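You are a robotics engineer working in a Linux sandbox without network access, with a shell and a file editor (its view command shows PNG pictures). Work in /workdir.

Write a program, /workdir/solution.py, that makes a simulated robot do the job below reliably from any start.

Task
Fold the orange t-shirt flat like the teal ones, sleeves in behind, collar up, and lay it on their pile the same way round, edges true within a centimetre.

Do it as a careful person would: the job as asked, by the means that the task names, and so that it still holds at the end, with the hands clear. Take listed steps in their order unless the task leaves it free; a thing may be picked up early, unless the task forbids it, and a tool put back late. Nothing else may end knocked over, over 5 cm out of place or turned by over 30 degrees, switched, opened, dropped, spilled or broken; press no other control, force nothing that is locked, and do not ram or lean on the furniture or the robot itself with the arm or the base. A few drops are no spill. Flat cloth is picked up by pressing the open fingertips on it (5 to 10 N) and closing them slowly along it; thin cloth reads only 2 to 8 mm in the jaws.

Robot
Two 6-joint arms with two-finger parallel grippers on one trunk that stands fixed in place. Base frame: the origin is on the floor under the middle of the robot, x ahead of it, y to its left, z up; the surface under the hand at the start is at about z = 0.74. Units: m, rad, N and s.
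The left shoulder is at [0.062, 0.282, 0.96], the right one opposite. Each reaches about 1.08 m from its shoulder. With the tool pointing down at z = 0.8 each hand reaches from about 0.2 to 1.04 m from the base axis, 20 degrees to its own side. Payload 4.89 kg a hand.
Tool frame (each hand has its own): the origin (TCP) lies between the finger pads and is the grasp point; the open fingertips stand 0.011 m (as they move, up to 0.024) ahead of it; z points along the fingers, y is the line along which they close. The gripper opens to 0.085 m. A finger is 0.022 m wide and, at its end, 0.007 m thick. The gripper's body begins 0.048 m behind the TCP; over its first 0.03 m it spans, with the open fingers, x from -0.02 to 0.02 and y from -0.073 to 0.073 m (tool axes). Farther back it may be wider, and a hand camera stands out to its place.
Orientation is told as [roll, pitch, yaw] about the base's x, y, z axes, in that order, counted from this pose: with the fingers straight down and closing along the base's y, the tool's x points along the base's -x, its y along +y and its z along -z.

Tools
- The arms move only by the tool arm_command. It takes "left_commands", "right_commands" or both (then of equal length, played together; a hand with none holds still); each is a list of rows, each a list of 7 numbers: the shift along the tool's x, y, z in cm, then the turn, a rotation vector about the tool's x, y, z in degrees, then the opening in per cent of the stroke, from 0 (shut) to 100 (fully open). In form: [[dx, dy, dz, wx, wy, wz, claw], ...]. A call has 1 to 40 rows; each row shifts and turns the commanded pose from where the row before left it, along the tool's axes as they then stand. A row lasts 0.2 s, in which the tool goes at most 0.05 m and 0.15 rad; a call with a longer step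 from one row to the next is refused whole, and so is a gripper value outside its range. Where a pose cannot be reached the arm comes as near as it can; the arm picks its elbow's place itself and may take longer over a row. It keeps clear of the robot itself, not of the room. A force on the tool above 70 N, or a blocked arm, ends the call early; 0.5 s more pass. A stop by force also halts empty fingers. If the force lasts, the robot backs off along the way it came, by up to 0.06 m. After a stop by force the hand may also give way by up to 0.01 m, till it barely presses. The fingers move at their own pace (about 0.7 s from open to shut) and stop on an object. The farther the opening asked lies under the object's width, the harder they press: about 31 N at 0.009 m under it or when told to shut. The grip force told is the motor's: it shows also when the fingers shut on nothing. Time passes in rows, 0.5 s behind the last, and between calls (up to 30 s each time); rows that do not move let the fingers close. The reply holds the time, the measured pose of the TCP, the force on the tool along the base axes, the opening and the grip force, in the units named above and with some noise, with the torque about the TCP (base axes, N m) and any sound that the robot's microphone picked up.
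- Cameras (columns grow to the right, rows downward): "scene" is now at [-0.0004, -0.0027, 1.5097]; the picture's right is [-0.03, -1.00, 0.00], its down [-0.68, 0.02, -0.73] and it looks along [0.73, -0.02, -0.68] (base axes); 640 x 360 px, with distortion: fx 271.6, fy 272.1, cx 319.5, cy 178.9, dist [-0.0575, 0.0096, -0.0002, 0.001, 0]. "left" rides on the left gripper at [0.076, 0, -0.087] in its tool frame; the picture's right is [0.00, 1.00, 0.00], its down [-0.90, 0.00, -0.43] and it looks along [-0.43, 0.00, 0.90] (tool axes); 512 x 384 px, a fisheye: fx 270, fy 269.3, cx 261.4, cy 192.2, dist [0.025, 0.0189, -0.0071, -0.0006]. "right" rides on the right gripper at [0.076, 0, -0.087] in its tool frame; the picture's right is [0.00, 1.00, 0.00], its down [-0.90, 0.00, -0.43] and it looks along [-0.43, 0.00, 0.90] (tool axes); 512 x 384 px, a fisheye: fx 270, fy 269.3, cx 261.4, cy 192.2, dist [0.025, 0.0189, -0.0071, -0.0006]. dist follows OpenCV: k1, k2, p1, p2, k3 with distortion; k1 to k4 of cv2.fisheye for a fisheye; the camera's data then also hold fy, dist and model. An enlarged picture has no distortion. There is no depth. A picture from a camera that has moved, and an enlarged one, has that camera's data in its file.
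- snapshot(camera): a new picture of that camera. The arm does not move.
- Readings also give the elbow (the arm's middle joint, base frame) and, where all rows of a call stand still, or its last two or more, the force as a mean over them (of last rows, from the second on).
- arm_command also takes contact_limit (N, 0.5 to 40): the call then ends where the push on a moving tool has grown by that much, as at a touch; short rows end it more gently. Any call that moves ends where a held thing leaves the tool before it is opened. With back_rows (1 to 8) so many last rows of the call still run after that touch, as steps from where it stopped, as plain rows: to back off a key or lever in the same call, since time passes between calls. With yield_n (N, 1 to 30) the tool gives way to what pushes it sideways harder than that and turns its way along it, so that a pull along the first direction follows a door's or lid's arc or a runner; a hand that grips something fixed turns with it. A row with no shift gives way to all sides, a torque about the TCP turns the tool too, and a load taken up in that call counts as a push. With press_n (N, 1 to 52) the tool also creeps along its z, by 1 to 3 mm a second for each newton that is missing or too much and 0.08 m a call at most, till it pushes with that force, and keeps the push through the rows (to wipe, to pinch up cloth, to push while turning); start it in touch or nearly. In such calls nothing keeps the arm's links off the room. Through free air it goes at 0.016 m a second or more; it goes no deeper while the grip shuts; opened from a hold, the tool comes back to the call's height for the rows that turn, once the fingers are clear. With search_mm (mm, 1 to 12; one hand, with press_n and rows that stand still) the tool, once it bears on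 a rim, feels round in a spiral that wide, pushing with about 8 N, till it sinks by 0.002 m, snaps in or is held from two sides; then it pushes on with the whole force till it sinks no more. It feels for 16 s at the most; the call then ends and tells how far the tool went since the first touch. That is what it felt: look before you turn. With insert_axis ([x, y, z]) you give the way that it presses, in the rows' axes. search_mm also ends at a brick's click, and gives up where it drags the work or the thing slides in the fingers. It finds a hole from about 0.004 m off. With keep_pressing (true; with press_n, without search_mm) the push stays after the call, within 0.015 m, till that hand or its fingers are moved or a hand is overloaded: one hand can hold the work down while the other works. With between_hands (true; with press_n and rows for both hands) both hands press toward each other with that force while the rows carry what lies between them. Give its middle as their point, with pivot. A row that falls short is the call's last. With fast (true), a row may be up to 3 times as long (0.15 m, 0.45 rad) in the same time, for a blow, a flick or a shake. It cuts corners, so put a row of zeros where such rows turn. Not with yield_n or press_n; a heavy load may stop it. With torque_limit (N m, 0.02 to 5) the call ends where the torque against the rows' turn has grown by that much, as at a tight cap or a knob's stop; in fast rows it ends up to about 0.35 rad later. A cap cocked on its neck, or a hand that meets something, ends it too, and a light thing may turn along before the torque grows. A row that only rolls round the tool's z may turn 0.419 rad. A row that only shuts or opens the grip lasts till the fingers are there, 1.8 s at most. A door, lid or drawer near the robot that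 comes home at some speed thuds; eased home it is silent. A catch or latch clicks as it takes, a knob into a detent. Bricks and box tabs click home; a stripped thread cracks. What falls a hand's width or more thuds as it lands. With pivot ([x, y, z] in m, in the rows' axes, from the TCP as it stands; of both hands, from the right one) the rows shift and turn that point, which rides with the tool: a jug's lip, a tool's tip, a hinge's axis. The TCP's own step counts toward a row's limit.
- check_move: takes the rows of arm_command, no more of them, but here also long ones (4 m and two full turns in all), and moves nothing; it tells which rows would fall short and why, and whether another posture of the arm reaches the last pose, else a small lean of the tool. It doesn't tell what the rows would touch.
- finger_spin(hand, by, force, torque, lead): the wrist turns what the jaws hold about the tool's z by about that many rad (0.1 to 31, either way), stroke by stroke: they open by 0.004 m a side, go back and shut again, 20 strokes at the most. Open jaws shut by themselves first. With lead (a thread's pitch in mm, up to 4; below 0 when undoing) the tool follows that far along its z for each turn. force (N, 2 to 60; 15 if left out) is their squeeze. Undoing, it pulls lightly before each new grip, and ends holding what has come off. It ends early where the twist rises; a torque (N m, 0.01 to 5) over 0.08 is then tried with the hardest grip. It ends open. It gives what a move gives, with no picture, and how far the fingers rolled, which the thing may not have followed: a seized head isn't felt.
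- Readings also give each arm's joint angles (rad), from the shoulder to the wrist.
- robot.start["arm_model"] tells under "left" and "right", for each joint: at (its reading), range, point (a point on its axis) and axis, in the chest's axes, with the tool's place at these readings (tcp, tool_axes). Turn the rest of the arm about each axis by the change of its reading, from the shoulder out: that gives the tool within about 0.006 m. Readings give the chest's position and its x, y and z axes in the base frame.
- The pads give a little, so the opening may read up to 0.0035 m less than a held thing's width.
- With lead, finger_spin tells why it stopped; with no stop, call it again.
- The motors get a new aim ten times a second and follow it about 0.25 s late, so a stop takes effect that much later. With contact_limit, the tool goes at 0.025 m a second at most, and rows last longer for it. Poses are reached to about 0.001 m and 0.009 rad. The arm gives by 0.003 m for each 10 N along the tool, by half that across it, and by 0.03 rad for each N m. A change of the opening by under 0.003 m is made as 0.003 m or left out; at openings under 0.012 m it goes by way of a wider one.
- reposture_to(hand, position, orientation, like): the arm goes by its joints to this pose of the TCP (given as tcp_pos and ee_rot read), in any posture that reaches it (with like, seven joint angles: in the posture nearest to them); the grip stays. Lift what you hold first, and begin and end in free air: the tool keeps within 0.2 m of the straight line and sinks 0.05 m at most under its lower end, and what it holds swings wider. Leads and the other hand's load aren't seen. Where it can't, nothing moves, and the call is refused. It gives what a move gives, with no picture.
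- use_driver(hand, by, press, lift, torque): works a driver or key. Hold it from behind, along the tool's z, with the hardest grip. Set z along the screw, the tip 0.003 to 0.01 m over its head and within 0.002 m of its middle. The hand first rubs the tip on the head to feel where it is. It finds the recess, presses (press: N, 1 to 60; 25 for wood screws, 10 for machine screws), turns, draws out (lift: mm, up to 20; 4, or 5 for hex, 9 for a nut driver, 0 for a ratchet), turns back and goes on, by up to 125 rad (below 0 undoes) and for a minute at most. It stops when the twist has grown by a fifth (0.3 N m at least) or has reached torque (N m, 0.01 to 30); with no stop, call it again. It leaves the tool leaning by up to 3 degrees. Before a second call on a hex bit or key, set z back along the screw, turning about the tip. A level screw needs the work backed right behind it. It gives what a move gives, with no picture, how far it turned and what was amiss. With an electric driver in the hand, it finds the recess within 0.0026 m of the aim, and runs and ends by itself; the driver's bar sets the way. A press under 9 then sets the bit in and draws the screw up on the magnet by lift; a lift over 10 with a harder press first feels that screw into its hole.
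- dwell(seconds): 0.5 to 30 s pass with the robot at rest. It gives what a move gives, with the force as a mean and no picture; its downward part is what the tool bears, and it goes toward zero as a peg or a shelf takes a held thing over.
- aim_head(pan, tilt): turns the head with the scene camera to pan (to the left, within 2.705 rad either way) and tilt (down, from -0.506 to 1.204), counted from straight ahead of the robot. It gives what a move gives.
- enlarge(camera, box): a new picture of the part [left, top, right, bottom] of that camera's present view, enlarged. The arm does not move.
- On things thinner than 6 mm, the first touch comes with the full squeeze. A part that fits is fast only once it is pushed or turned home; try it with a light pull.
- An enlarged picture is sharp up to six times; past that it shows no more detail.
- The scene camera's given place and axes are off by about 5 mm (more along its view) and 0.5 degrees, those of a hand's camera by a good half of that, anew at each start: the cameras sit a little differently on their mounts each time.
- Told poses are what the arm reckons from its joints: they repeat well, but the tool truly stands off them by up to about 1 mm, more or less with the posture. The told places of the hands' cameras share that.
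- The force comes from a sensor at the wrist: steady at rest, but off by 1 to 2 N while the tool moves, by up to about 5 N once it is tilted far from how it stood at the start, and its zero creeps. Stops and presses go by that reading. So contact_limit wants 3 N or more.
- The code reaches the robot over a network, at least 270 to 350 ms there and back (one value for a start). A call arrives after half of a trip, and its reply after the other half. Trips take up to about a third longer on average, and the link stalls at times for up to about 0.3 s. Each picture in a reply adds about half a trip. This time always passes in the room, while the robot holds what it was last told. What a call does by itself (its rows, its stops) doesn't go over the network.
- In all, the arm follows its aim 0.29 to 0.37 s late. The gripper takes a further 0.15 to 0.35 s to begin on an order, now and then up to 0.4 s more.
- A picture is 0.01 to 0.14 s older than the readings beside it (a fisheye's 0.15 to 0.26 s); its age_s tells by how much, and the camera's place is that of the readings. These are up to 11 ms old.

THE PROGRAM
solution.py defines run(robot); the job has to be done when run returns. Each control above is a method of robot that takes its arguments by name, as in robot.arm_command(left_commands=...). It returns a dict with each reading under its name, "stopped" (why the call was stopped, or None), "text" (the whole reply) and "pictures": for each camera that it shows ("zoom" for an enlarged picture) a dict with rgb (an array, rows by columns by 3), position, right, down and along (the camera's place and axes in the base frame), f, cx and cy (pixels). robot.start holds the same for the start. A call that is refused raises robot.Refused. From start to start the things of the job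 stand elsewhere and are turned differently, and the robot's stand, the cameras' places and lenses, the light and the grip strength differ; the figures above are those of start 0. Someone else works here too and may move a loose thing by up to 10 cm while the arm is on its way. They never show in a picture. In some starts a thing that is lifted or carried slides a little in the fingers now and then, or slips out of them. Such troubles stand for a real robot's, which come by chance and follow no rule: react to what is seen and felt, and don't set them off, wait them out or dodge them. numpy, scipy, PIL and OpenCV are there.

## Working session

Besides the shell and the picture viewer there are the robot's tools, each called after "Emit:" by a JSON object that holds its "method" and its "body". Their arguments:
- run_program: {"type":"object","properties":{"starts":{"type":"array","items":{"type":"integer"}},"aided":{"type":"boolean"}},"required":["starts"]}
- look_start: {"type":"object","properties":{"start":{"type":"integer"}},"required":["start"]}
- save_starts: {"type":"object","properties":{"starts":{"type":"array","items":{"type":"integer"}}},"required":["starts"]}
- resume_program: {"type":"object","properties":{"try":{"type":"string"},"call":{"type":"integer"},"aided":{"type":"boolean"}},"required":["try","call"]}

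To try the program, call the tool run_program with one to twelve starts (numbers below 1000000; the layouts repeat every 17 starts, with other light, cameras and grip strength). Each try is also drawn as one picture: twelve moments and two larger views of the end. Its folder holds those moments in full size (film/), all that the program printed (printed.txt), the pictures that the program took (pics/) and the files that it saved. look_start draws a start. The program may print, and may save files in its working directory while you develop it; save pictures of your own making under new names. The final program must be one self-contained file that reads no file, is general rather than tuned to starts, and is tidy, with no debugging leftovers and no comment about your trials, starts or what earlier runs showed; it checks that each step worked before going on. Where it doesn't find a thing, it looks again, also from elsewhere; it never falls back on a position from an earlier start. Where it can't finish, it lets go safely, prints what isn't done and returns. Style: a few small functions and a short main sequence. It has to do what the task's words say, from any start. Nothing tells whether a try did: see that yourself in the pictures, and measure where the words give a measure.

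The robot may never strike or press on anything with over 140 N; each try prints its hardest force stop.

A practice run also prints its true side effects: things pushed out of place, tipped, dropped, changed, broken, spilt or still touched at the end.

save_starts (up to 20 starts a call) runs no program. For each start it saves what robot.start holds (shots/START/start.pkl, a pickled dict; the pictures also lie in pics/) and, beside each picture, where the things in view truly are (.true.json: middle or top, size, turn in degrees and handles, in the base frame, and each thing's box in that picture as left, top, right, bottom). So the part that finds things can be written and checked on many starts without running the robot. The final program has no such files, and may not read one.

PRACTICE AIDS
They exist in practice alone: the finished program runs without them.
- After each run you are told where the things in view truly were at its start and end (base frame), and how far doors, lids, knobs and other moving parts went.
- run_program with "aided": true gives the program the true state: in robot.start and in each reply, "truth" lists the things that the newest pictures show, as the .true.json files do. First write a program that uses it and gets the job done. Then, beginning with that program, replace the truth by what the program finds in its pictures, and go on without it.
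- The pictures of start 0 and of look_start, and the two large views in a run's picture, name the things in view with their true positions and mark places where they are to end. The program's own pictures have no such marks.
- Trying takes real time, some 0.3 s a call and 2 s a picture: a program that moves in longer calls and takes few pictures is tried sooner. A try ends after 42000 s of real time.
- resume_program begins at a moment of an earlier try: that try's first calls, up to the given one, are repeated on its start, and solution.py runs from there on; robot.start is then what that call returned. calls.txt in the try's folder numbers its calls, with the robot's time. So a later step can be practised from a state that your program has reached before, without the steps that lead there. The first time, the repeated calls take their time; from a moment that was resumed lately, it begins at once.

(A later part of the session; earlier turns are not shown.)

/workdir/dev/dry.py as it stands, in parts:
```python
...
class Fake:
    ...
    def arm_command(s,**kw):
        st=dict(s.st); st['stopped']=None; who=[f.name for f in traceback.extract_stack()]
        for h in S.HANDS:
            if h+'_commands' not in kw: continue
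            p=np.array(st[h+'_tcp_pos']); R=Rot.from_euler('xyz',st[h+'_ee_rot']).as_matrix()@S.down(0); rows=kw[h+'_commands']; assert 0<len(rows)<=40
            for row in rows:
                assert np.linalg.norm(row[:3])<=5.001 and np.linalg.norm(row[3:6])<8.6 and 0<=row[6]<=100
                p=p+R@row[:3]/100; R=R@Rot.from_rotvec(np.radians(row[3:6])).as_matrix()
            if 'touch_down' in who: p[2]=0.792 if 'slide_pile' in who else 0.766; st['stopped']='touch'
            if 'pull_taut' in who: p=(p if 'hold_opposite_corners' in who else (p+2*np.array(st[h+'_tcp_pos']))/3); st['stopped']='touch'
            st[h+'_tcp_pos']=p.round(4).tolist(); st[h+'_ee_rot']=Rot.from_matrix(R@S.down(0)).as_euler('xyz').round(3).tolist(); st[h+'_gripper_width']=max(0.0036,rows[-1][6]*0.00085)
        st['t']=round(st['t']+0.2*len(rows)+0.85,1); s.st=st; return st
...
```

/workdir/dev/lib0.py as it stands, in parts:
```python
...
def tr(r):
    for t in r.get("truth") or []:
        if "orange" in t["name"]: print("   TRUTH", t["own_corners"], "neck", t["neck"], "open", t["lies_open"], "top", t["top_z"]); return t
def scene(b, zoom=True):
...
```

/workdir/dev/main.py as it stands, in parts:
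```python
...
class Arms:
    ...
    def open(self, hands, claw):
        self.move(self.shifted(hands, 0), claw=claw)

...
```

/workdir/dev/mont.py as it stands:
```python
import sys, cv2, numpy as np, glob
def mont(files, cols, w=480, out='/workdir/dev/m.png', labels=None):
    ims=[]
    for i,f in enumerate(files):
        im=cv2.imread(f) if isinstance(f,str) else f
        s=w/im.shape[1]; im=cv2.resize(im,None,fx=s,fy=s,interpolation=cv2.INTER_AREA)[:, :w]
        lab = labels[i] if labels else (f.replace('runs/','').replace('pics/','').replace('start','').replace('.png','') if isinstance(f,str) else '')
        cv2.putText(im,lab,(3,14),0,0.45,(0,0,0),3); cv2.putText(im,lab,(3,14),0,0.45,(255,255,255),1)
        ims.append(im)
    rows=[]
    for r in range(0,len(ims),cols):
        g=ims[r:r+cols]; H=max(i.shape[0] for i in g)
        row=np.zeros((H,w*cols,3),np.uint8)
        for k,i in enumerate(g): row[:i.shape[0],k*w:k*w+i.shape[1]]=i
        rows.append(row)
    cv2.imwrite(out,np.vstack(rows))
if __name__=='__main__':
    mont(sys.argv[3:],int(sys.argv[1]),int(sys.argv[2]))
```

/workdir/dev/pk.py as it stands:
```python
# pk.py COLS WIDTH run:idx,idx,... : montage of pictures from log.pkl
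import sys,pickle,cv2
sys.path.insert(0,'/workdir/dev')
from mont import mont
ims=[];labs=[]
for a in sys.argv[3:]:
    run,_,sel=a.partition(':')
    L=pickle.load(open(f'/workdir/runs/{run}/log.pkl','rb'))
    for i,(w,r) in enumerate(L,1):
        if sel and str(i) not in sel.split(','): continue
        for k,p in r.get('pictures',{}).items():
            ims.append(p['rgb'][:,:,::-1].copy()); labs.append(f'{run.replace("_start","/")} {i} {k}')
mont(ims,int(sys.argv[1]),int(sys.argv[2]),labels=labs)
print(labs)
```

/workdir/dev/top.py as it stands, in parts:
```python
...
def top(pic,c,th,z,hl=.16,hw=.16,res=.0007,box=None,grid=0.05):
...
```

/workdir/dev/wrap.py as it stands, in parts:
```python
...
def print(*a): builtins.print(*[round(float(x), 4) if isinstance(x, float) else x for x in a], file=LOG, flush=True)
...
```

View /workdir/runs/020_start18/film.png

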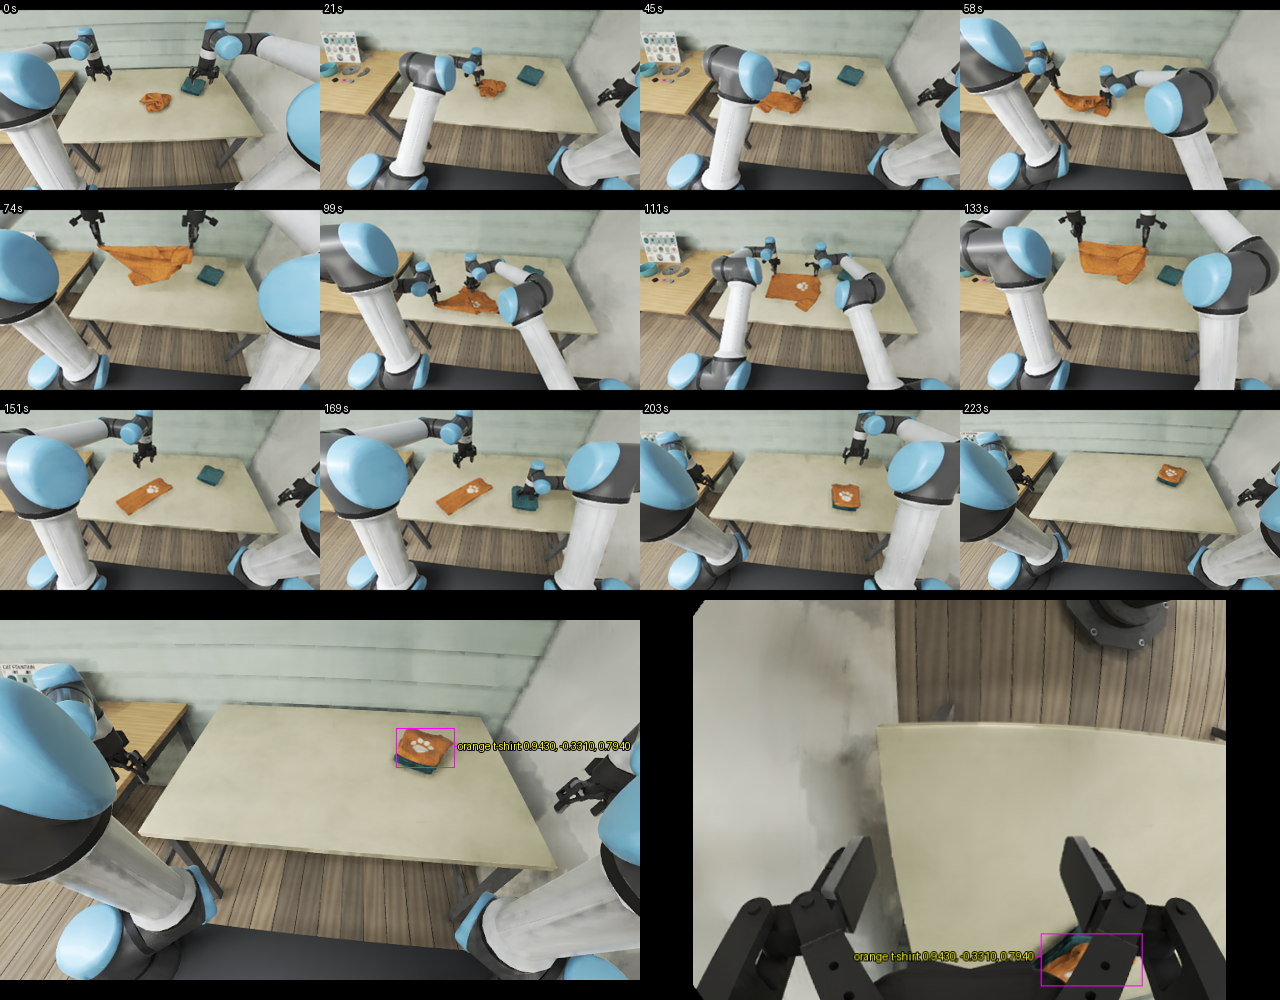

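```bash
cd /workdir && cat >> dev/top.py <<'E'
import functools
@functools.lru_cache(4)
def load(run):
    p=f'/workdir/runs/{run}/log.pk'
    if not os.path.exists(p): return pickle.load(open(p+'l','rb'))
    L=[]; f=open(p,'rb')
    while True:
        try: L.append(pickle.load(f))
        except Exception: return L
def pics(run,name):
    return [(i,list(r['pictures'].values())[0]) for i,(w,r) in enumerate(load(run),1) if name in w and r.get('pictures')]
E
sed -i "s|    L=pickle.load(open(f'/workdir/runs/{run}/log.pkl','rb'))|    from top import load; L=load(run)|" dev/pk.py
for s in 17 18 21 24 27 33; do echo == $s; grep -E "^(variant|flat|strip|pile|packet)" runs/020_start$s/log.txt | sed 's/np.float64//g; s/array//g' | sed -E 's/([0-9]\.[0-9]{3})[0-9]+/\1/g' | cut -c1-260; done
```

```text
== 17
variant 0.07 60
flat Place(centre=([0.816, 0.112]), heading=(-1.662)) [0.156 0.142] -0.267 0.132 0.005
strip Outline(centre=([0.69 , 0.193]), heading=(-0.767), length=(0.424), width=([0.163, 0.161, 0.163, 0.164, 0.164, 0.167, 0.166, 0.166, 0.166, 0.164, 0.164, 0.163, 0.163, 0.163, 0.163])) 0.005 [0.072 0.004]
pile Outline(centre=([ 0.83 , -0.399]), heading=(0.311), length=(0.212), width=([0.17 , 0.171, 0.171, 0.171, 0.171, 0.174, 0.175, 0.175, 0.175, 0.176, 0.177, 0.177, 0.177, 0.176, 0.177]))
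pile Outline(centre=([ 0.682, -0.255]), heading=(0.001), length=(0.211), width=([0.168, 0.17 , 0.17 , 0.17 , 0.172, 0.174, 0.174, 0.174, 0.174, 0.174, 0.174, 0.174, 0.174, 0.176, 0.176]))
packet Outline(centre=([ 0.683, -0.261]), heading=(-0.084), length=(0.229), width=([0.167, 0.167, 0.169, 0.171, 0.171, 0.173, 0.179, 0.181, 0.183, 0.187, 0.185, 0.185, 0.185, 0.185, 0.185])) -0.112 0.116 -0.105 0.084 0.005
== 18
variant 0.095 60
flat Place(centre=([0.792, 0.065]), heading=(-1.659)) [0.16  0.148] -0.264 0.139 0.005
strip Outline(centre=([0.689, 0.194]), heading=(-0.774), length=(0.430), width=([0.165, 0.166, 0.164, 0.163, 0.164, 0.163, 0.164, 0.164, 0.164, 0.163, 0.163, 0.164, 0.167, 0.167, 0.168])) 0.005 [0.066 0.   ]
pile Outline(centre=([ 0.956, -0.336]), heading=(-0.463), length=(0.216), width=([0.169, 0.17 , 0.169, 0.171, 0.171, 0.173, 0.174, 0.174, 0.175, 0.176, 0.177, 0.177, 0.177, 0.177, 0.178]))
pile Outline(centre=([ 0.686, -0.249]), heading=(-0.025), length=(0.213), width=([0.172, 0.17 , 0.172, 0.172, 0.172, 0.174, 0.174, 0.174, 0.174, 0.176, 0.176, 0.176, 0.176, 0.176, 0.176]))
packet Outline(centre=([ 0.685, -0.25 ]), heading=(-0.042), length=(0.228), width=([0.164, 0.166, 0.17 , 0.172, 0.176, 0.18 , 0.182, 0.184, 0.188, 0.192, 0.198, 0.199, 0.196, 0.198, 0.198])) -0.115 0.114 -0.105 0.098 0.005
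packet Outline(centre=([ 0.946, -0.332]), heading=(-0.469), length=(0.225), width=([0.168, 0.168, 0.17 , 0.173, 0.178, 0.179, 0.182, 0.183, 0.189, 0.193, 0.196, 0.197, 0.196, 0.196, 0.198])) -0.124 0.104 -0.104 0.098 0.004
== 21
variant 0.07 85
flat Place(centre=([0.804, 0.107]), heading=(-1.671)) [0.157 0.137] -0.262 0.135 0.005
strip Outline(centre=([0.684, 0.19 ]), heading=(-0.794), length=(0.427), width=([0.153, 0.157, 0.16 , 0.161, 0.161, 0.161, 0.161, 0.161, 0.161, 0.161, 0.16 , 0.16 , 0.158, 0.16 , 0.157])) 0.005 [0.068 0.004]
pile Outline(centre=([ 0.728, -0.246]), heading=(-0.059), length=(0.217), width=([0.174, 0.174, 0.175, 0.175, 0.176, 0.178, 0.179, 0.177, 0.179, 0.179, 0.181, 0.18 , 0.179, 0.179, 0.179]))
pile Outline(centre=([ 0.682, -0.251]), heading=(-0.003), length=(0.216), width=([0.174, 0.174, 0.174, 0.174, 0.176, 0.176, 0.178, 0.178, 0.176, 0.18 , 0.18 , 0.18 , 0.18 , 0.178, 0.178]))
packet Outline(centre=([ 0.669, -0.25 ]), heading=(-0.050), length=(0.231), width=([0.168, 0.168, 0.169, 0.17 , 0.172, 0.174, 0.176, 0.18 , 0.182, 0.18 , 0.182, 0.183, 0.182, 0.184, 0.182])) -0.13 0.103 -0.094 0.093 0.005
packet Outline(centre=([ 0.71 , -0.244]), heading=(-0.071), length=(0.226), width=([0.168, 0.169, 0.171, 0.171, 0.171, 0.173, 0.177, 0.179, 0.183, 0.183, 0.185, 0.187, 0.187, 0.185, 0.183])) -0.132 0.096 -0.093 0.093 0.005
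== 24
variant 0.12 85
flat Place(centre=([0.789, 0.07 ]), heading=(-1.604)) [0.151 0.148] -0.273 0.130 0.005
strip Outline(centre=([0.695, 0.192]), heading=(-0.795), length=(0.426), width=([0.163, 0.164, 0.164, 0.166, 0.166, 0.166, 0.166, 0.167, 0.167, 0.167, 0.164, 0.164, 0.164, 0.164, 0.161])) 0.005 [0.072 0.006]
pile Outline(centre=([ 0.83 , -0.574]), heading=(0.120), length=(0.211), width=([0.17 , 0.17 , 0.171, 0.171, 0.171, 0.172, 0.174, 0.173, 0.174, 0.174, 0.176, 0.175, 0.175, 0.176, 0.175]))
pile Outline(centre=([ 0.683, -0.254]), heading=(0.006), length=(0.210), width=([0.168, 0.168, 0.168, 0.168, 0.17 , 0.172, 0.172, 0.172, 0.172, 0.172, 0.172, 0.174, 0.174, 0.174, 0.174]))
packet Outline(centre=([ 0.677, -0.261]), heading=(-0.024), length=(0.224), width=([0.164, 0.168, 0.168, 0.168, 0.172, 0.174, 0.178, 0.178, 0.184, 0.19 , 0.188, 0.188, 0.184, 0.184, 0.184])) -0.118 0.106 -0.104 0.085 0.005
== 27
variant 0.095 60
flat Place(centre=([0.798, 0.065]), heading=(-1.547)) [0.158 0.148] -0.267 0.137 0.005
strip Outline(centre=([0.695, 0.186]), heading=(-0.795), length=(0.423), width=([0.163, 0.163, 0.166, 0.166, 0.167, 0.167, 0.166, 0.166, 0.164, 0.164, 0.163, 0.161, 0.164, 0.164, 0.163])) 0.005 [ 0.068 -0.007]
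pile Outline(centre=([ 0.715, -0.493]), heading=(0.068), length=(0.213), width=([0.171, 0.171, 0.171, 0.173, 0.173, 0.175, 0.177, 0.175, 0.176, 0.177, 0.179, 0.179, 0.177, 0.178, 0.178]))
pile Outline(centre=([ 0.679, -0.254]), heading=(0.006), length=(0.213), width=([0.17 , 0.17 , 0.17 , 0.172, 0.172, 0.174, 0.174, 0.174, 0.174, 0.176, 0.176, 0.176, 0.176, 0.176, 0.176]))
packet Outline(centre=([ 0.673, -0.255]), heading=(-0.000), length=(0.226), width=([0.166, 0.168, 0.17 , 0.172, 0.176, 0.18 , 0.186, 0.19 , 0.194, 0.2  , 0.202, 0.202, 0.202, 0.204, 0.202])) -0.118 0.108 -0.102 0.102 0.005
== 33
variant 0.12 85
flat Place(centre=([0.796, 0.09 ]), heading=(-1.599)) [0.153 0.151] -0.267 0.134 0.005
strip Outline(centre=([0.698, 0.182]), heading=(-0.789), length=(0.427), width=([0.153, 0.158, 0.16 , 0.161, 0.163, 0.164, 0.164, 0.164, 0.163, 0.163, 0.161, 0.16 , 0.16 , 0.158, 0.158])) 0.005 [0.068 0.003]
pile Outline(centre=([ 0.798, -0.433]), heading=(-0.506), length=(0.216), width=([0.172, 0.173, 0.172, 0.173, 0.174, 0.175, 0.176, 0.177, 0.177, 0.178, 0.178, 0.178, 0.178, 0.178, 0.179]))
pile Outline(centre=([ 0.68 , -0.252]), heading=(-0.010), length=(0.215), width=([0.17 , 0.172, 0.172, 0.172, 0.172, 0.174, 0.176, 0.176, 0.176, 0.178, 0.178, 0.178, 0.178, 0.178, 0.178]))
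packet Outline(centre=([ 0.667, -0.259]), heading=(-0.024), length=(0.231), width=([0.166, 0.17 , 0.172, 0.172, 0.176, 0.18 , 0.182, 0.19 , 0.19 , 0.194, 0.198, 0.198, 0.2  , 0.2  , 0.202])) -0.128 0.106 -0.110 0.093 0.005
```

```bash
cd /workdir && python3 - <<'E'
import sys; sys.path.insert(0,'dev')
from top import *
import re
ims=[];labs=[]
for s in (17,18,21,24,27,33):
    run=f'020_start{s}'
    log=open(f'runs/{run}/log.txt').read()
    m=re.findall(r'pile Outline\(centre=array\(\[ *([-\d.]+) *, *([-\d.]+) *\]\), heading=np.float64\(([-\d.e]+)\)',log)[-1]
    c=np.array(m[:2],float); th=float(m[2])
    i,p=pics(run,'check_on_pile')[0]
    ims.append(top(p,c,th,0.798,hl=.15,hw=.15,box=(0.229,0.189))); labs.append(f'{s} '+log.split('\n')[0])
mont(ims,3,428,labels=labs)
E
```

```text
(no output)
```

View /workdir/dev/m.png

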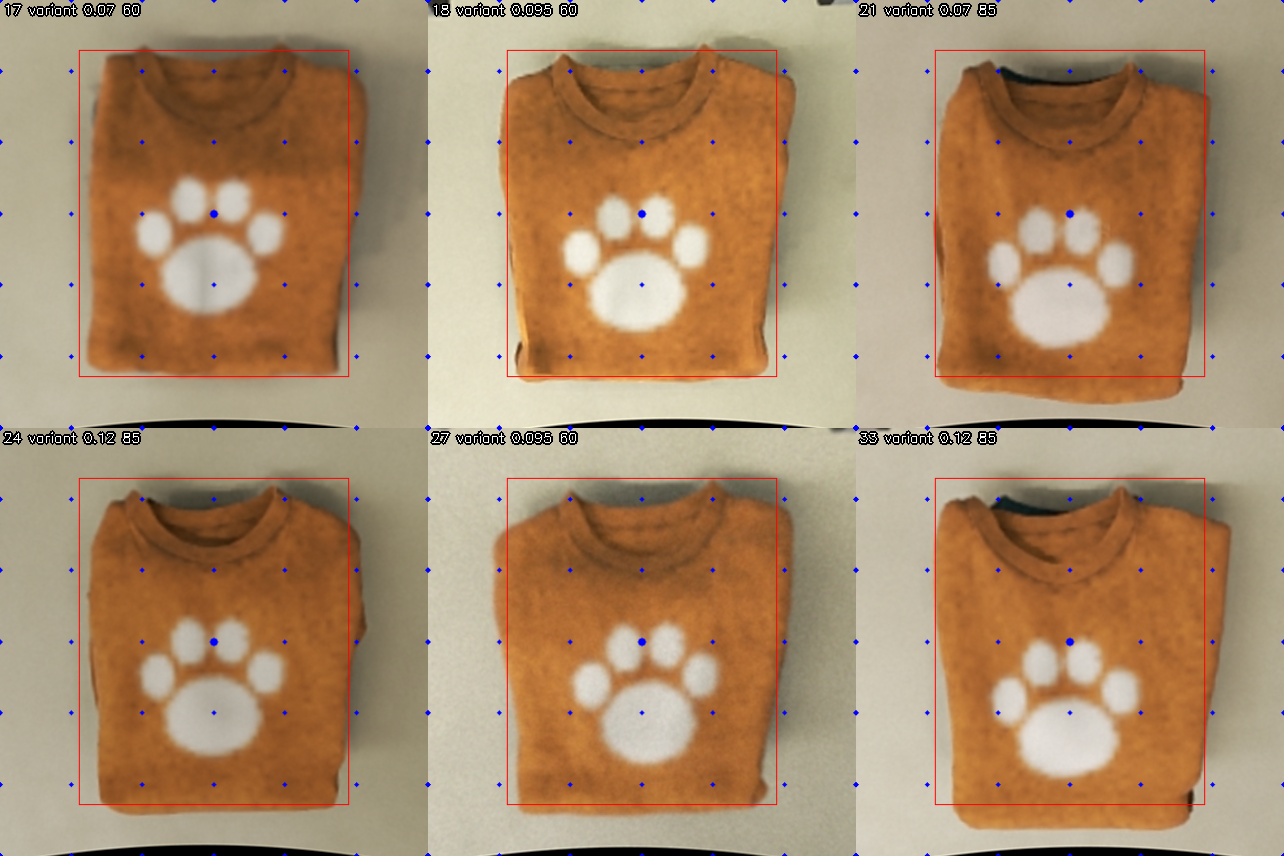

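```bash
cd /workdir && for s in 19 22 29 30; do echo == $s; grep -E "^\[(5|6|7|8|12|13|14|15|17|18|19|2[0-9]|3[0-3])\]" runs/020_start$s/log.txt | grep -v -E "enla|snap|let_go" | sed -E 's/arm_ //; s/ w[0-9]+//; s/stopped in row/S/; s/hold_opposite_corners/hoc/; s/: the force on.*//' | cut -c1-230; done
```

```text
== 19
[5] pinch_end/pinch t=9.7 l:[0.794, 0.0651, 0.8401][-0.004, -0.004, -1.246] F[-0.2, -0.1, 0.8] 38.8 
[6] pinch/touch_down t=14.1 l:[0.7939, 0.0653, 0.7675][-0.005, -0.005, -1.246] F[-0.4, 0.4, 2.3] 38.8 S 15 (left hand)
[7] pinch_end/pinch t=22.1 l:[0.7941, 0.0649, 0.7681][-0.005, -0.004, -1.248] F[0.4, 0.9, 6.6] 5.2 
[8] hoc/trail t=28.6 l:[0.598, 0.449, 0.819][0.002, 0.004, -1.249] F[-0.3, -0.9, 0.1] 4.8 
[12] pinch_end/pinch t=36.0 l:[0.6172, 0.0657, 0.7771][-0.004, -0.003, -1.395] F[-0.3, -0.4, 0.6] 38.8 
[13] pinch/touch_down t=37.8 l:[0.6171, 0.0658, 0.7655][0.0, -0.002, -1.395] F[-0.2, -0.4, 2.5] 38.8 S 5 (left hand)
[14] pinch_end/pinch t=42.0 l:[0.6178, 0.0659, 0.7665][-0.002, -0.007, -1.393] F[0.9, 0.7, 7.0] 4.0 
[15] hoc/trail t=49.1 l:[0.599, 0.4991, 0.8975][0.007, -0.002, -1.393] F[0.0, -0.1, 0.5] 4.0 
[17] pinch_end/pinch t=54.6 r:[0.5688, 0.1667, 0.7757][0.003, 0.002, 1.529] F[-0.1, 0.0, -0.2] 38.0 
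[18] pinch/touch_down t=56.3 r:[0.5693, 0.1664, 0.7658][0.001, 0.002, 1.529] F[0.0, -0.1, 1.6] 38.4 S 4 (right hand)
[19] pinch_end/pinch t=64.4 r:[0.57, 0.1667, 0.767][-0.002, 0.002, 1.527] F[0.9, -0.2, 7.3] 4.8 
[20] run/hoc t=67.5 l:[0.6205, 0.3086, 1.1997][0.0, 0.003, -1.391] F[0.2, -0.4, -0.5] 4.0 r:[0.6191, -0.0103, 1.1958][0.0, -0.002, 1.527] F[-0.3, 0.7, -0.8] 4.4 
[21] hoc/pull_taut t=70.9 l:[0.6206, 0.3683, 1.201][0.002, 0.002, -1.393] F[0.0, -2.4, -0.3] 4.0 r:[0.6179, -0.0699, 1.1958][0.0, -0.002, 1.527] F[0.0, 2.0, -0.6] 4.4 
[22] run/hoc t=75.1 l:[0.5599, 0.3645, 0.8005][0.0, 0.002, -1.389] F[-0.1, -0.8, 0.0] 4.0 r:[0.5601, -0.0651, 0.7998][-0.004, -0.002, 1.525] F[-0.1, 1.2, -0.3] 4.4 
[26] run/take_shoulder t=82.5 r:[0.7072, 0.1701, 1.0271][0.148, -0.033, 0.007] F[-0.4, 0.4, -1.0] 85.2 
[28] take_shoulder/pinch t=85.3 r:[0.7268, 0.2139, 0.7757][0.065, -0.054, -0.085] F[-0.5, 0.4, -0.1] 38.4 
[29] pinch/touch_down t=87.0 r:[0.7271, 0.2139, 0.7677][0.063, -0.054, -0.086] F[-0.2, 0.4, 1.7] 38.4 S 4 (right hand)
[30] take_shoulder/pinch t=94.5 r:[0.7269, 0.2141, 0.7679][0.061, -0.056, -0.093] F[-0.9, -0.5, 7.0] 4.0 
[31] run/lay_flat t=98.1 l:[0.6189, 0.3115, 1.2238][-0.002, -0.014, -1.576] F[0.1, -9.7, -0.5] 4.4 r:[0.621, -0.0141, 1.2201][-0.002, 0.014, -1.572] F[-0.2, 10.5, -1.1] 4.0 
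[32] lay_flat/pull_taut t=99.8 l:[0.6196, 0.3347, 1.2234][-0.004, -0.002, -1.573] F[-0.5, -0.2, 0.1] 4.0 r:[0.6227, -0.0364, 1.2189][-0.004, 0.0, -1.566] F[-0.3, 0.3, -0.1] 0.0 S 3 (right hand): the held thing left the tool; the c
== 22
[5] pinch_end/pinch t=10.0 l:[0.8344, 0.0058, 0.8373][0.0, 0.007, -1.154] F[-0.6, -0.3, 0.2] 38.8 
[6] pinch/touch_down t=14.2 l:[0.8341, 0.0059, 0.7682][0.0, 0.005, -1.152] F[-0.4, -0.5, 2.0] 38.8 S 14 (left hand)
[7] pinch_end/pinch t=22.4 l:[0.8346, 0.0057, 0.7684][-0.005, 0.0, -1.159] F[-1.5, 0.5, 6.9] 4.4 
[8] hoc/trail t=29.0 l:[0.5983, 0.4509, 0.8178][0.002, -0.002, -1.157] F[-0.1, 0.2, 0.1] 4.0 
[12] pinch_end/pinch t=36.3 l:[0.6571, 0.0778, 0.7766][-0.004, 0.002, -1.395] F[-0.3, 1.0, -0.4] 38.0 
[13] pinch/touch_down t=38.1 l:[0.6574, 0.0781, 0.7666][-0.004, 0.002, -1.395] F[-0.3, 0.3, 2.0] 38.0 S 4 (left hand)
[14] pinch_end/pinch t=41.1 l:[0.6571, 0.0784, 0.767][-0.004, -0.004, -1.396] F[-1.4, -0.2, 6.5] 2.0 
[15] hoc/trail t=48.4 l:[0.6008, 0.4998, 0.8979][0.005, 0.002, -1.402] F[0.1, -0.2, -0.8] 2.0 
[17] pinch_end/pinch t=53.4 r:[0.5158, 0.1189, 0.7762][-0.002, 0.004, 1.452] F[-0.8, 0.6, -0.3] 38.8 
[18] pinch/touch_down t=55.3 r:[0.5165, 0.119, 0.7652][-0.002, 0.002, 1.452] F[0.1, 1.0, 1.8] 38.8 S 4 (right hand)
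[19] pinch_end/pinch t=63.1 r:[0.5163, 0.1196, 0.7666][0.0, -0.002, 1.452] F[-0.8, 1.9, 6.5] 4.0 
[20] run/hoc t=66.2 l:[0.6203, 0.335, 1.1996][0.004, 0.002, -1.402] F[-0.2, 0.0, -1.2] 2.0 r:[0.6192, -0.0353, 1.1972][0.002, 0.0, 1.452] F[-0.3, 0.9, -0.4] 4.0 
[21] hoc/pull_taut t=69.6 l:[0.6211, 0.3948, 1.1994][0.004, -0.002, -1.4] F[-0.4, -2.4, -0.8] 2.0 r:[0.6196, -0.0938, 1.1966][0.002, -0.002, 1.454] F[0.5, 4.4, -0.7] 4.0 
[22] run/hoc t=73.8 l:[0.5578, 0.3899, 0.8009][-0.002, 0.005, -1.401] F[-0.3, -1.6, 0.4] 2.0 r:[0.5602, -0.0919, 0.7996][-0.007, 0.005, 1.452] F[0.1, 2.3, -0.1] 4.0 
[26] run/take_shoulder t=81.3 r:[0.6999, 0.1663, 1.027][0.141, -0.017, 0.001] F[0.6, 0.9, 0.0] 85.2 
[28] take_shoulder/pinch t=84.2 r:[0.7343, 0.1954, 0.7773][0.019, -0.036, 0.311] F[-0.6, 1.3, 0.2] 38.4 
[29] pinch/touch_down t=86.1 r:[0.7346, 0.1954, 0.7658][0.019, -0.036, 0.311] F[-0.2, 0.2, 2.0] 38.4 S 4 (right hand)
[30] take_shoulder/pinch t=94.0 r:[0.7351, 0.1959, 0.7667][0.021, -0.042, 0.309] F[-0.8, 0.0, 6.9] 4.4 
[31] run/lay_flat t=98.2 l:[0.6203, 0.3125, 1.2234][0.0, -0.007, -1.571] F[-0.3, -4.9, -0.7] 2.0 r:[0.6195, -0.0128, 1.2205][0.0, 0.0, -1.574] F[0.2, 6.5, -1.3] 4.0 
[32] lay_flat/pull_taut t=99.8 l:[0.6209, 0.3351, 1.2232][0.002, -0.001, -1.569] F[-0.3, 0.5, -1.3] 2.0 r:[0.6208, -0.0345, 1.2203][0.0, -0.009, -1.576] F[0.7, 0.6, -0.2] 0.0 S 3 (right hand): the held thing left the tool; the com
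== 29
[5] pinch_end/pinch t=9.8 l:[0.8439, 0.0338, 0.8401][-0.004, 0.005, -1.225] F[0.1, -0.3, 0.8] 38.1 
[6] pinch/touch_down t=14.2 l:[0.8441, 0.0345, 0.7644][-0.002, 0.003, -1.223] F[0.4, 0.4, 2.1] 38.1 S 15 (left hand)
[7] pinch_end/pinch t=22.2 l:[0.844, 0.034, 0.7655][0.0, -0.004, -1.224] F[1.0, 0.9, 5.9] 5.1 
[8] hoc/trail t=29.5 l:[0.5994, 0.4495, 0.8185][0.0, 0.005, -1.223] F[-0.1, 0.3, 0.3] 5.1 
[12] pinch_end/pinch t=37.7 l:[0.6439, 0.049, 0.7764][-0.002, 0.0, -1.08] F[0.0, 0.4, 0.8] 38.1 
[13] pinch/touch_down t=39.5 l:[0.6444, 0.0489, 0.765][0.0, -0.002, -1.08] F[0.1, 0.7, 2.6] 38.4 S 4 (left hand)
[14] pinch_end/pinch t=47.3 l:[0.6445, 0.0486, 0.7663][0.005, -0.002, -1.078] F[0.8, 0.9, 6.8] 5.1 
[15] hoc/trail t=54.4 l:[0.6009, 0.5012, 0.8967][-0.005, 0.002, -1.084] F[-0.4, 0.1, 1.0] 4.8 
[17] pinch_end/pinch t=59.4 r:[0.5338, 0.1477, 0.7764][0.003, 0.005, 1.574] F[0.4, 0.1, 0.4] 38.4 
[18] pinch/touch_down t=61.4 r:[0.5349, 0.148, 0.7654][0.002, 0.003, 1.574] F[0.2, -0.1, 2.0] 38.4 S 4 (right hand)
[19] pinch_end/pinch t=69.3 r:[0.5348, 0.148, 0.7668][-0.002, 0.002, 1.574] F[0.5, -0.5, 6.4] 4.8 
[20] run/hoc t=72.5 l:[0.6201, 0.3201, 1.2003][-0.003, 0.004, -1.084] F[-0.5, 0.4, -0.1] 4.8 r:[0.6199, -0.0218, 1.1971][0.002, 0.002, 1.575] F[0.1, 0.3, -0.3] 4.4 
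[21] hoc/pull_taut t=75.9 l:[0.62, 0.3805, 1.2004][-0.005, 0.003, -1.082] F[0.6, -1.3, 0.2] 5.1 r:[0.6208, -0.0818, 1.1951][0.002, 0.002, 1.575] F[-0.1, 1.2, -0.1] 4.4 
[22] run/hoc t=80.2 l:[0.5618, 0.3755, 0.8004][0.005, 0.0, -1.082] F[0.5, -0.6, 1.0] 4.8 r:[0.5592, -0.0747, 0.8001][-0.001, 0.0, 1.573] F[0.1, 0.3, -0.1] 4.4 
[26] run/take_shoulder t=87.9 r:[0.7525, 0.1182, 1.0279][0.152, -0.066, 0.005] F[0.1, -0.2, 0.5] 85.3 
[28] take_shoulder/pinch t=90.7 r:[0.7736, 0.1593, 0.7759][0.063, -0.046, -0.236] F[0.2, 0.1, 0.4] 38.1 
[29] pinch/touch_down t=92.4 r:[0.7738, 0.1593, 0.7668][0.061, -0.045, -0.234] F[0.4, 0.0, 1.8] 38.1 S 4 (right hand)
[30] take_shoulder/pinch t=99.9 r:[0.7743, 0.1593, 0.7671][0.066, -0.043, -0.236] F[-0.3, -1.5, 6.9] 4.1 
[31] run/lay_flat t=103.3 l:[0.6197, 0.3146, 1.2225][0.004, 0.004, -1.571] F[0.2, 0.1, -0.2] 4.8 r:[0.6175, -0.015, 1.2181][0.005, 0.0, -1.569] F[-0.1, 0.2, -0.6] 2.4 
[32] lay_flat/pull_taut t=105.8 l:[0.6203, 0.3567, 1.2237][0.005, 0.002, -1.571] F[0.0, -0.2, 0.3] 0.0 r:[0.6171, -0.0567, 1.2179][0.005, 0.001, -1.567] F[-0.1, -0.2, -0.2] 2.4 S 5 (left hand): the held thing left the tool; the co
== 30
[5] pinch_end/pinch t=9.8 l:[0.8055, -0.022, 0.839][0.004, 0.002, -1.016] F[0.1, 0.0, 0.5] 38.0 
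[6] pinch/touch_down t=14.0 l:[0.8064, -0.022, 0.7673][0.002, -0.002, -1.014] F[0.0, -0.4, 2.3] 38.0 S 14 (left hand)
[7] pinch_end/pinch t=17.8 l:[0.8064, -0.022, 0.7677][0.003, 0.002, -1.019] F[-1.0, 0.3, 6.7] 4.0 
[8] hoc/trail t=24.1 l:[0.5987, 0.4508, 0.8164][0.0, 0.0, -1.021] F[0.4, -0.9, 0.6] 4.0 
[12] pinch_end/pinch t=31.0 l:[0.6675, 0.0795, 0.7781][-0.002, -0.003, -1.112] F[-0.3, 0.3, 0.4] 38.8 
[13] pinch/touch_down t=32.8 l:[0.6676, 0.0803, 0.7666][-0.003, -0.003, -1.112] F[-0.1, 0.1, 2.5] 38.8 S 4 (left hand)
[14] pinch_end/pinch t=40.3 l:[0.6682, 0.0799, 0.7679][-0.004, -0.007, -1.114] F[-1.5, -0.3, 7.5] 4.0 
[15] hoc/trail t=48.3 l:[0.5992, 0.4985, 0.9001][0.005, 0.002, -1.115] F[-0.4, -0.5, 0.4] 3.6 
[17] pinch_end/pinch t=53.7 r:[0.6268, 0.2202, 0.7747][-0.005, 0.001, -1.021] F[-0.2, 0.5, 0.7] 38.4 
[18] pinch/touch_down t=55.4 r:[0.6275, 0.2203, 0.7655][-0.007, 0.002, -1.021] F[-0.2, -0.1, 1.8] 38.8 S 4 (right hand)
[19] pinch_end/pinch t=63.4 r:[0.6269, 0.2197, 0.7665][0.0, 0.002, -1.021] F[-1.2, 0.1, 7.2] 5.2 
[20] run/hoc t=67.2 l:[0.6203, 0.2877, 1.1994][-0.002, -0.002, -1.114] F[-0.2, -0.3, 0.3] 3.6 r:[0.6199, 0.0162, 1.1986][-0.004, -0.002, -1.021] F[-0.4, 0.4, -0.3] 5.2 
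[21] hoc/pull_taut t=71.3 l:[0.6194, 0.347, 1.1995][0.0, -0.002, -1.114] F[0.3, -1.2, 0.7] 3.6 r:[0.6198, -0.0434, 1.1975][-0.004, -0.002, -1.021] F[-0.1, 0.3, -0.2] 5.2 
```

```bash
cd /workdir && python3 dev/pk.py 5 384 020_start19:11,16,23,27 020_start19:33 020_start22:11,16,23,27,33 020_start29:11,16,23,27,33 020_start30:4,11,16,22
```

```text
['020/19 11 zoom', '020/19 16 zoom', '020/19 23 zoom', '020/19 27 right', '020/19 33 scene', '020/22 11 zoom', '020/22 16 zoom', '020/22 23 zoom', '020/22 27 right', '020/22 33 scene', '020/29 11 zoom', '020/29 16 zoom', '020/29 23 zoom', '020/29 27 right', '020/29 33 scene', '020/30 4 zoom', '020/30 11 zoom', '020/30 16 zoom', '020/30 22 scene']
```

View /workdir/dev/m.png

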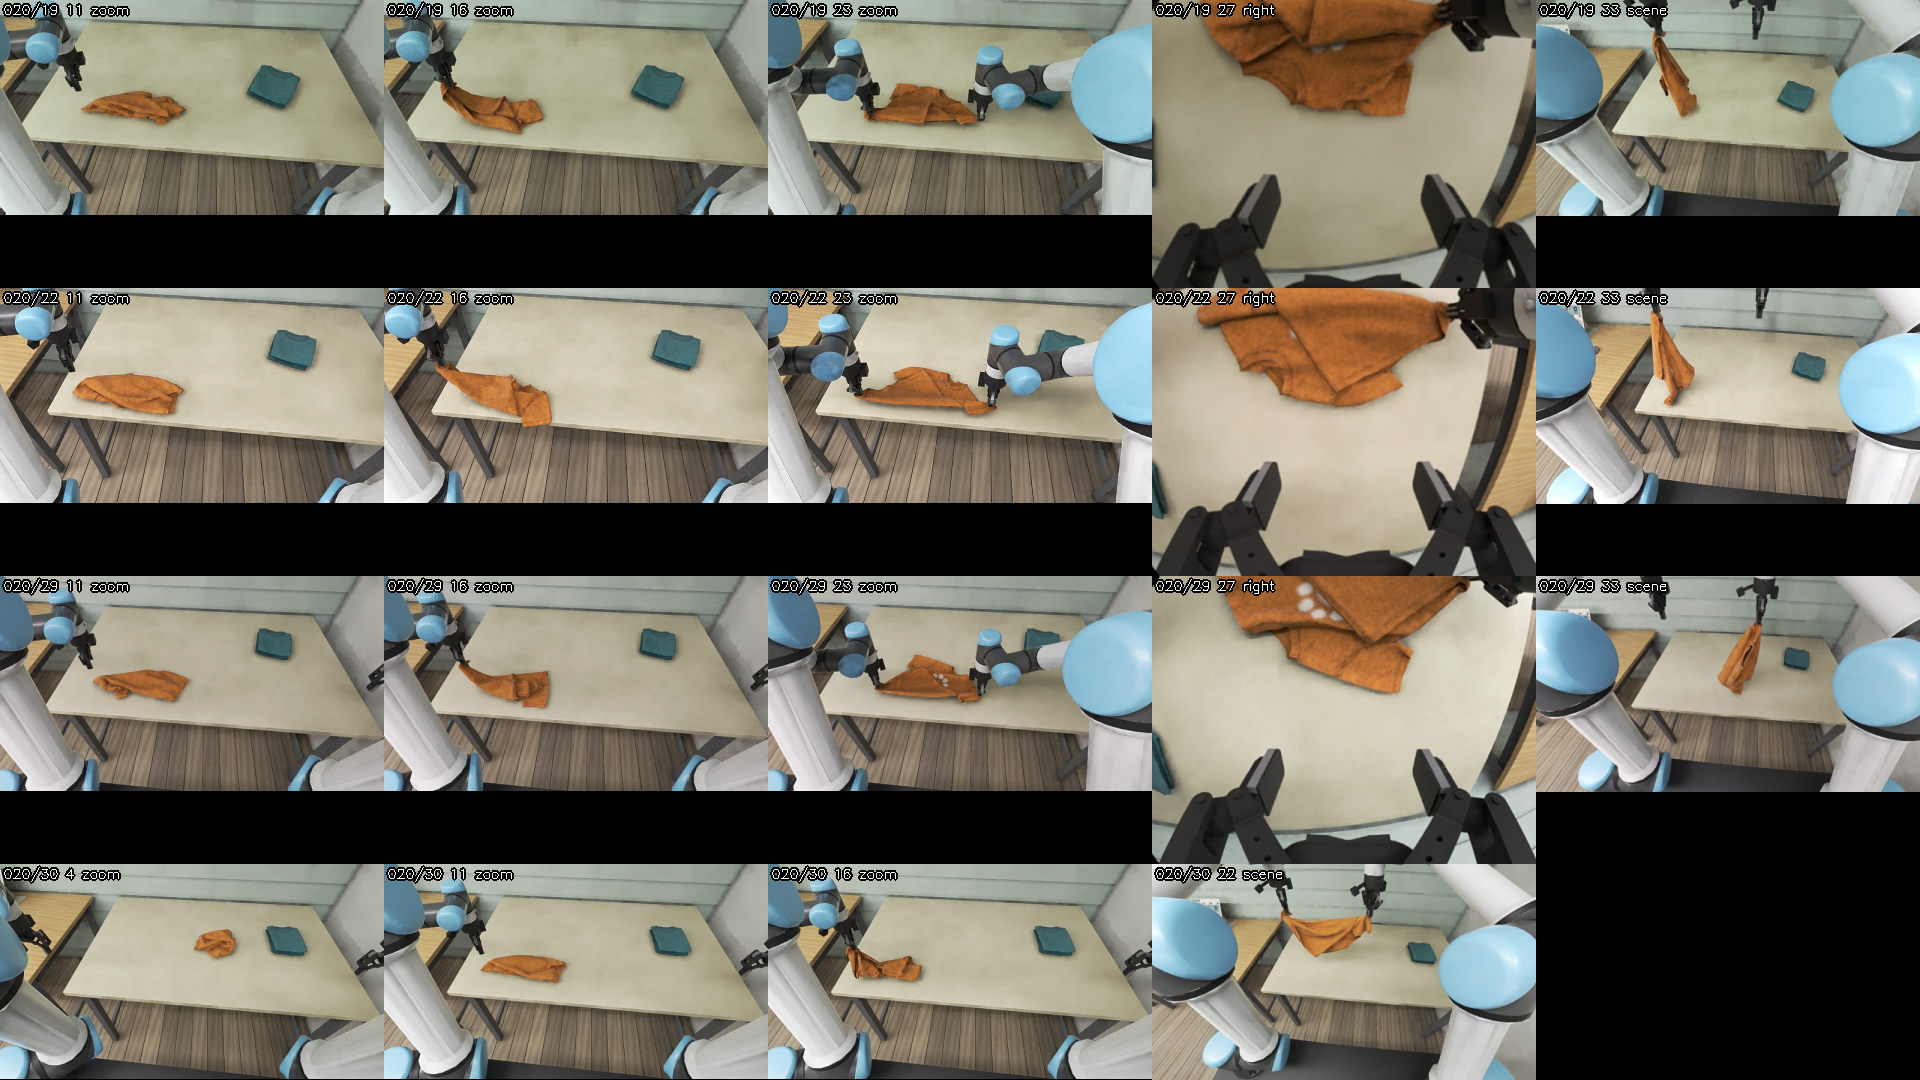

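```bash
cd /workdir && cat > dev/an.py <<'E'
import sys; sys.path.insert(0,'/workdir/dev')
from top import *
def orange_truth(r):
    for t in r.get('truth',[]):
        if 'orange' in str(t.get('name','')) : return t
def mark(im,c,hl,hw,res,p,col,txt=''):
    q=(int((hw-(p[1]-c[1]))/res),int((hl-(p[0]-c[0]))/res)); cv2.circle(im,q,5,col,2); cv2.putText(im,txt,(q[0]+6,q[1]-4),0,0.5,col,2)
def tv(run,i,c=(0.7,0.17),hl=.25,hw=.33,res=.0014,z=0.747):
    L=load(run); r=L[i-1][1]; p=list(r['pictures'].values())[0]
    im=top(p,c,0,z,hl,hw,res,grid=0)
    t=orange_truth(r)
    if t:
        for k,q in enumerate(t['own_corners']): mark(im,c,hl,hw,res,q,(255,0,0),'HHSS'[k])
        mark(im,c,hl,hw,res,t['neck'],(255,0,255),'N')
    for w,r2 in L[i:i+8]:
        if 'touch_down' in w:
            for h in ('left','right'): 
                if r2[h+'_tcp_pos'][2]<0.83: mark(im,c,hl,hw,res,r2[h+'_tcp_pos'],(0,255,0),h[0])
            break
    return im
E
python3 - <<'E'
import sys; sys.path.insert(0,'/workdir/dev')
from an import *
print(load('020_start19')[26][1]['truth'])
ims=[];labs=[]
for s in (17,18,21,24,27,33,19,22,29):
    run=f'020_start{s}'
    i,p=pics(run,'take_shoulder')[0]
    ims.append(tv(run,i)); labs.append(str(s))
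mont(ims,3,470,labels=labs)
E
```

```text
[{'name': 'orange t-shirt', 'centre': [0.604, 0.197, 0.751], 'corners': [[0.67, 0.021, 0.742], [0.755, 0.324, 0.751], [0.538, 0.4, 0.765], [0.524, -0.048, 0.75]], 'top_z': 0.797, 'own_corners': [[0.56, 0.346, 0.792], [0.522, 0.168, 0.748], [0.538, -0.051, 0.742], [0.757, 0.312, 0.742]], 'lies_open': 0.49, 'neck': [0.691, 0.072, 0.742]}]
```

View /workdir/dev/m.png

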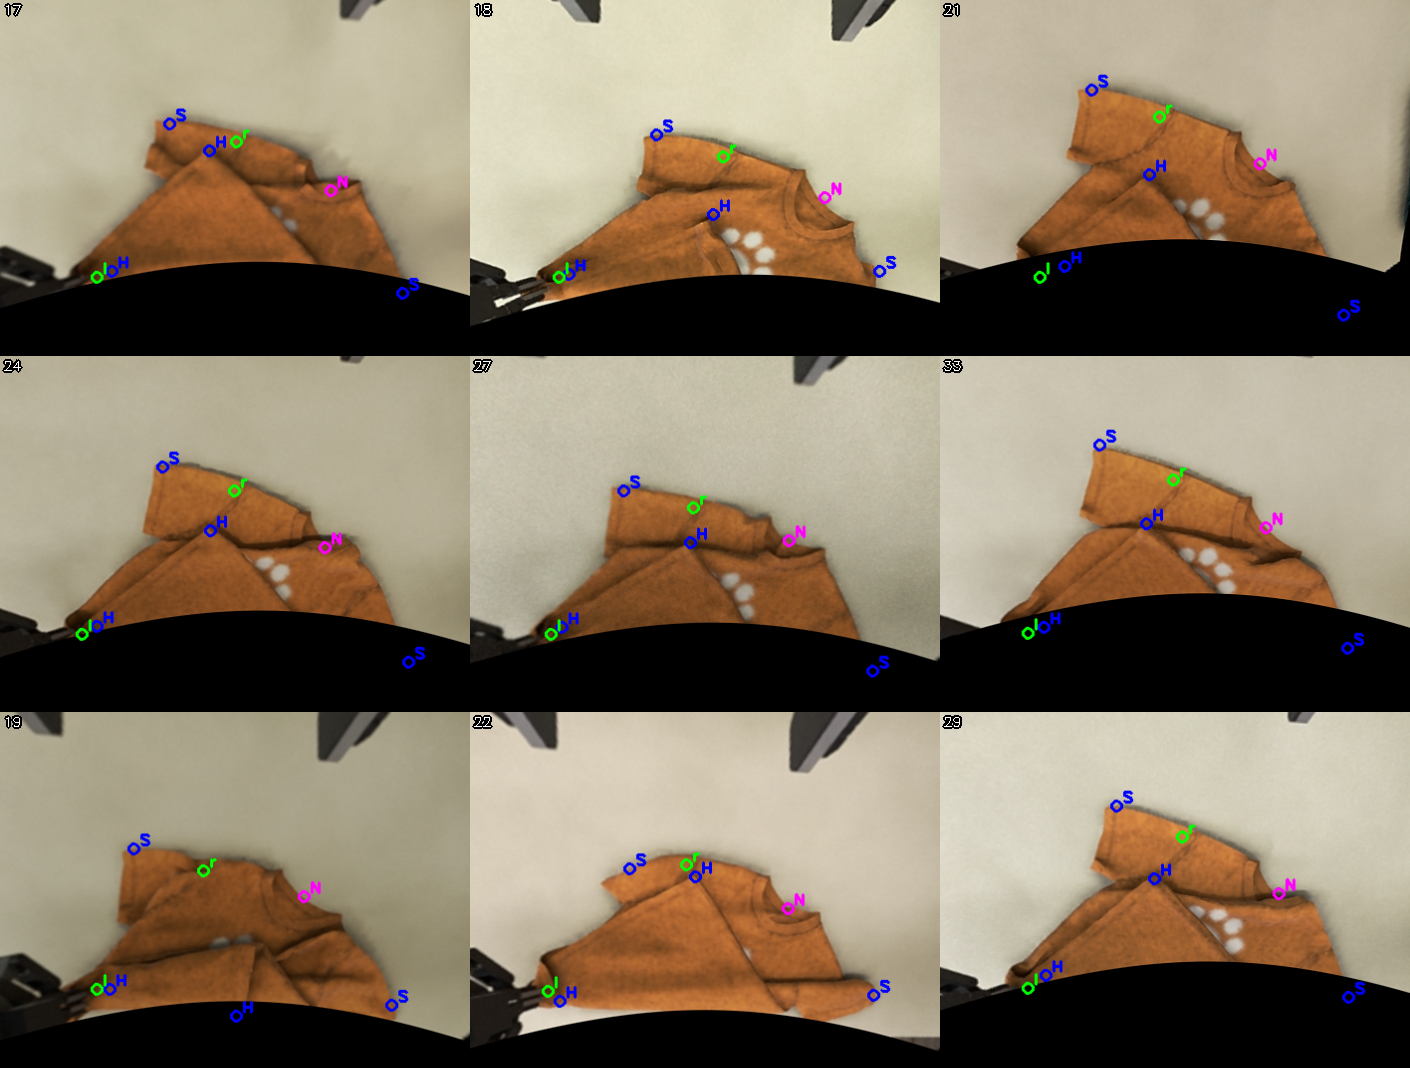

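```bash
cd /workdir && python3 - <<'E'
import sys; sys.path.insert(0,'/workdir/dev')
from an import *
for s in (26,31):
    r=load(f'020_start{s}')[0][1]; print(s,r['text'][:900],'\n')
r=load('020_start18')[6][1]; print(r['text'][:1200])
ims=[];labs=[]
for s in (26,31):
    ims.append(cv2.imread(f'runs/020_start{s}/pics/000_scene.png')); labs.append(f'{s} start')
    ims.append(pics(f'020_start{s}','exc')[0][1]['rgb'][:,:,::-1].copy()); labs.append(f'{s} end')
for s in (18,24,27,30):
    ims.append(cv2.imread(f'runs/020_start{s}/pics/000_scene.png')); labs.append(f'{s} start')
mont(ims,2,640,labels=labs)
E
```

```text
26 t: 4.0
left_tcp_pos: [0.4619, 0.5704, 1.0083]
left_ee_rot: [0.0, -0.009, 0.0]
left_ft_force: [0.0, -0.6, -0.6]
left_wrist_torque: [0.08, -0.01, 0.0]
left_gripper_width: 0.0853
left_gripper_force: 0.0
left_joint angles: [-0.679, -0.15, 0.0, 2.061, 1.918, 1.566, -0.679]
left_elbow: [0.0151, 0.3741, 1.3801]
right_tcp_pos: [0.4576, -0.5309, 1.0054]
right_ee_rot: [0.009, -0.004, 0.019]
right_ft_force: [-0.1, -0.6, 0.0]
right_wrist_torque: [0.08, -0.01, 0.0]
right_gripper_width: 0.0853
right_gripper_force: 0.0
right_joint angles: [-0.607, -0.188, 0.0, 2.096, 1.904, 1.562, -0.627]
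right_elbow: [-0.001, -0.3689, 1.377]
left joints allow a turn about the tool's z of: [2.269, -3.665]
right joints allow a turn about the tool's z of: [3.665, -2.443]
the right forearm leant on something, up to 212 N
chest position: [0.0001, -0.0002, 0.9597]
chest axes: [[1.0, -0.0002, 0.0], [0.0002, 1.0, 0.0003], [0. 

31 t: 4.1
left_tcp_pos: [0.4542, 0.5714, 1.0059]
left_ee_rot: [-0.003, -0.002, 0.0]
left_ft_force: [0.2, 0.6, -0.4]
left_wrist_torque: [-0.1, 0.03, 0.02]
left_gripper_width: 0.085
left_gripper_force: 0.0
left_joint angles: [-0.691, -0.162, 0.0, 2.075, 1.911, 1.567, -0.693]
left_elbow: [0.011, 0.371, 1.3789]
right_tcp_pos: [0.4579, -0.5304, 1.0086]
right_ee_rot: [0.009, -0.004, 0.007]
right_ft_force: [0.1, -0.4, -0.3]
right_wrist_torque: [0.06, 0.01, 0.0]
right_gripper_width: 0.085
right_gripper_force: 0.1
right_joint angles: [-0.607, -0.19, 0.0, 2.091, 1.897, 1.562, -0.613]
right_elbow: [-0.0019, -0.368, 1.3769]
left joints allow a turn about the tool's z of: [2.269, -3.665]
right joints allow a turn about the tool's z of: [3.665, -2.443]
the right forearm leant on something, up to 50 N
chest position: [0.0002, -0.0001, 0.96]
chest axes: [[1.0, -0.0001, -0.0001], [0.0001, 1.0, 0.0001], [0.0 

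t: 21.1
left_tcp_pos: [0.7974, 0.113, 0.7688]
left_ee_rot: [-0.003, -0.002, -1.279]
left_ft_force: [-1.1, -1.4, 6.3]
left_mean force: [-1.2, -0.39, 6.81]
left_wrist_torque: [0.04, 0.07, -0.01]
left_gripper_width: 0.0048
left_gripper_force: 7.3
left_joint angles: [0.225, 0.956, 0.0, 1.131, 2.086, 1.567, -1.054]
left_elbow: [0.3971, 0.336, 1.205]
right_tcp_pos: [0.4497, -0.5798, 1.0051]
right_ee_rot: [0.002, 0.0, -0.002]
right_ft_force: [0.4, 1.1, 0.4]
right_mean force: [0.25, 1.0, 0.25]
right_wrist_torque: [-0.17, 0.07, 0.0]
right_gripper_width: 0.0853
right_gripper_force: 0.1
right_joint angles: [-0.712, -0.164, 0.0, 2.079, 1.913, 1.571, -0.712]
right_elbow: [0.0121, -0.3691, 1.3791]
left joints allow a turn about the tool's z of: [1.92, -4.014]
chest position: [-0.0, -0.0001, 0.9601]
chest axes: [[1.0, 0.0, 0.0002], [0.0, 1.0, 0.0001], [-0.0002, -0.0001, 1.0]]
head pan, tilt: [0.098, 0.852]
```

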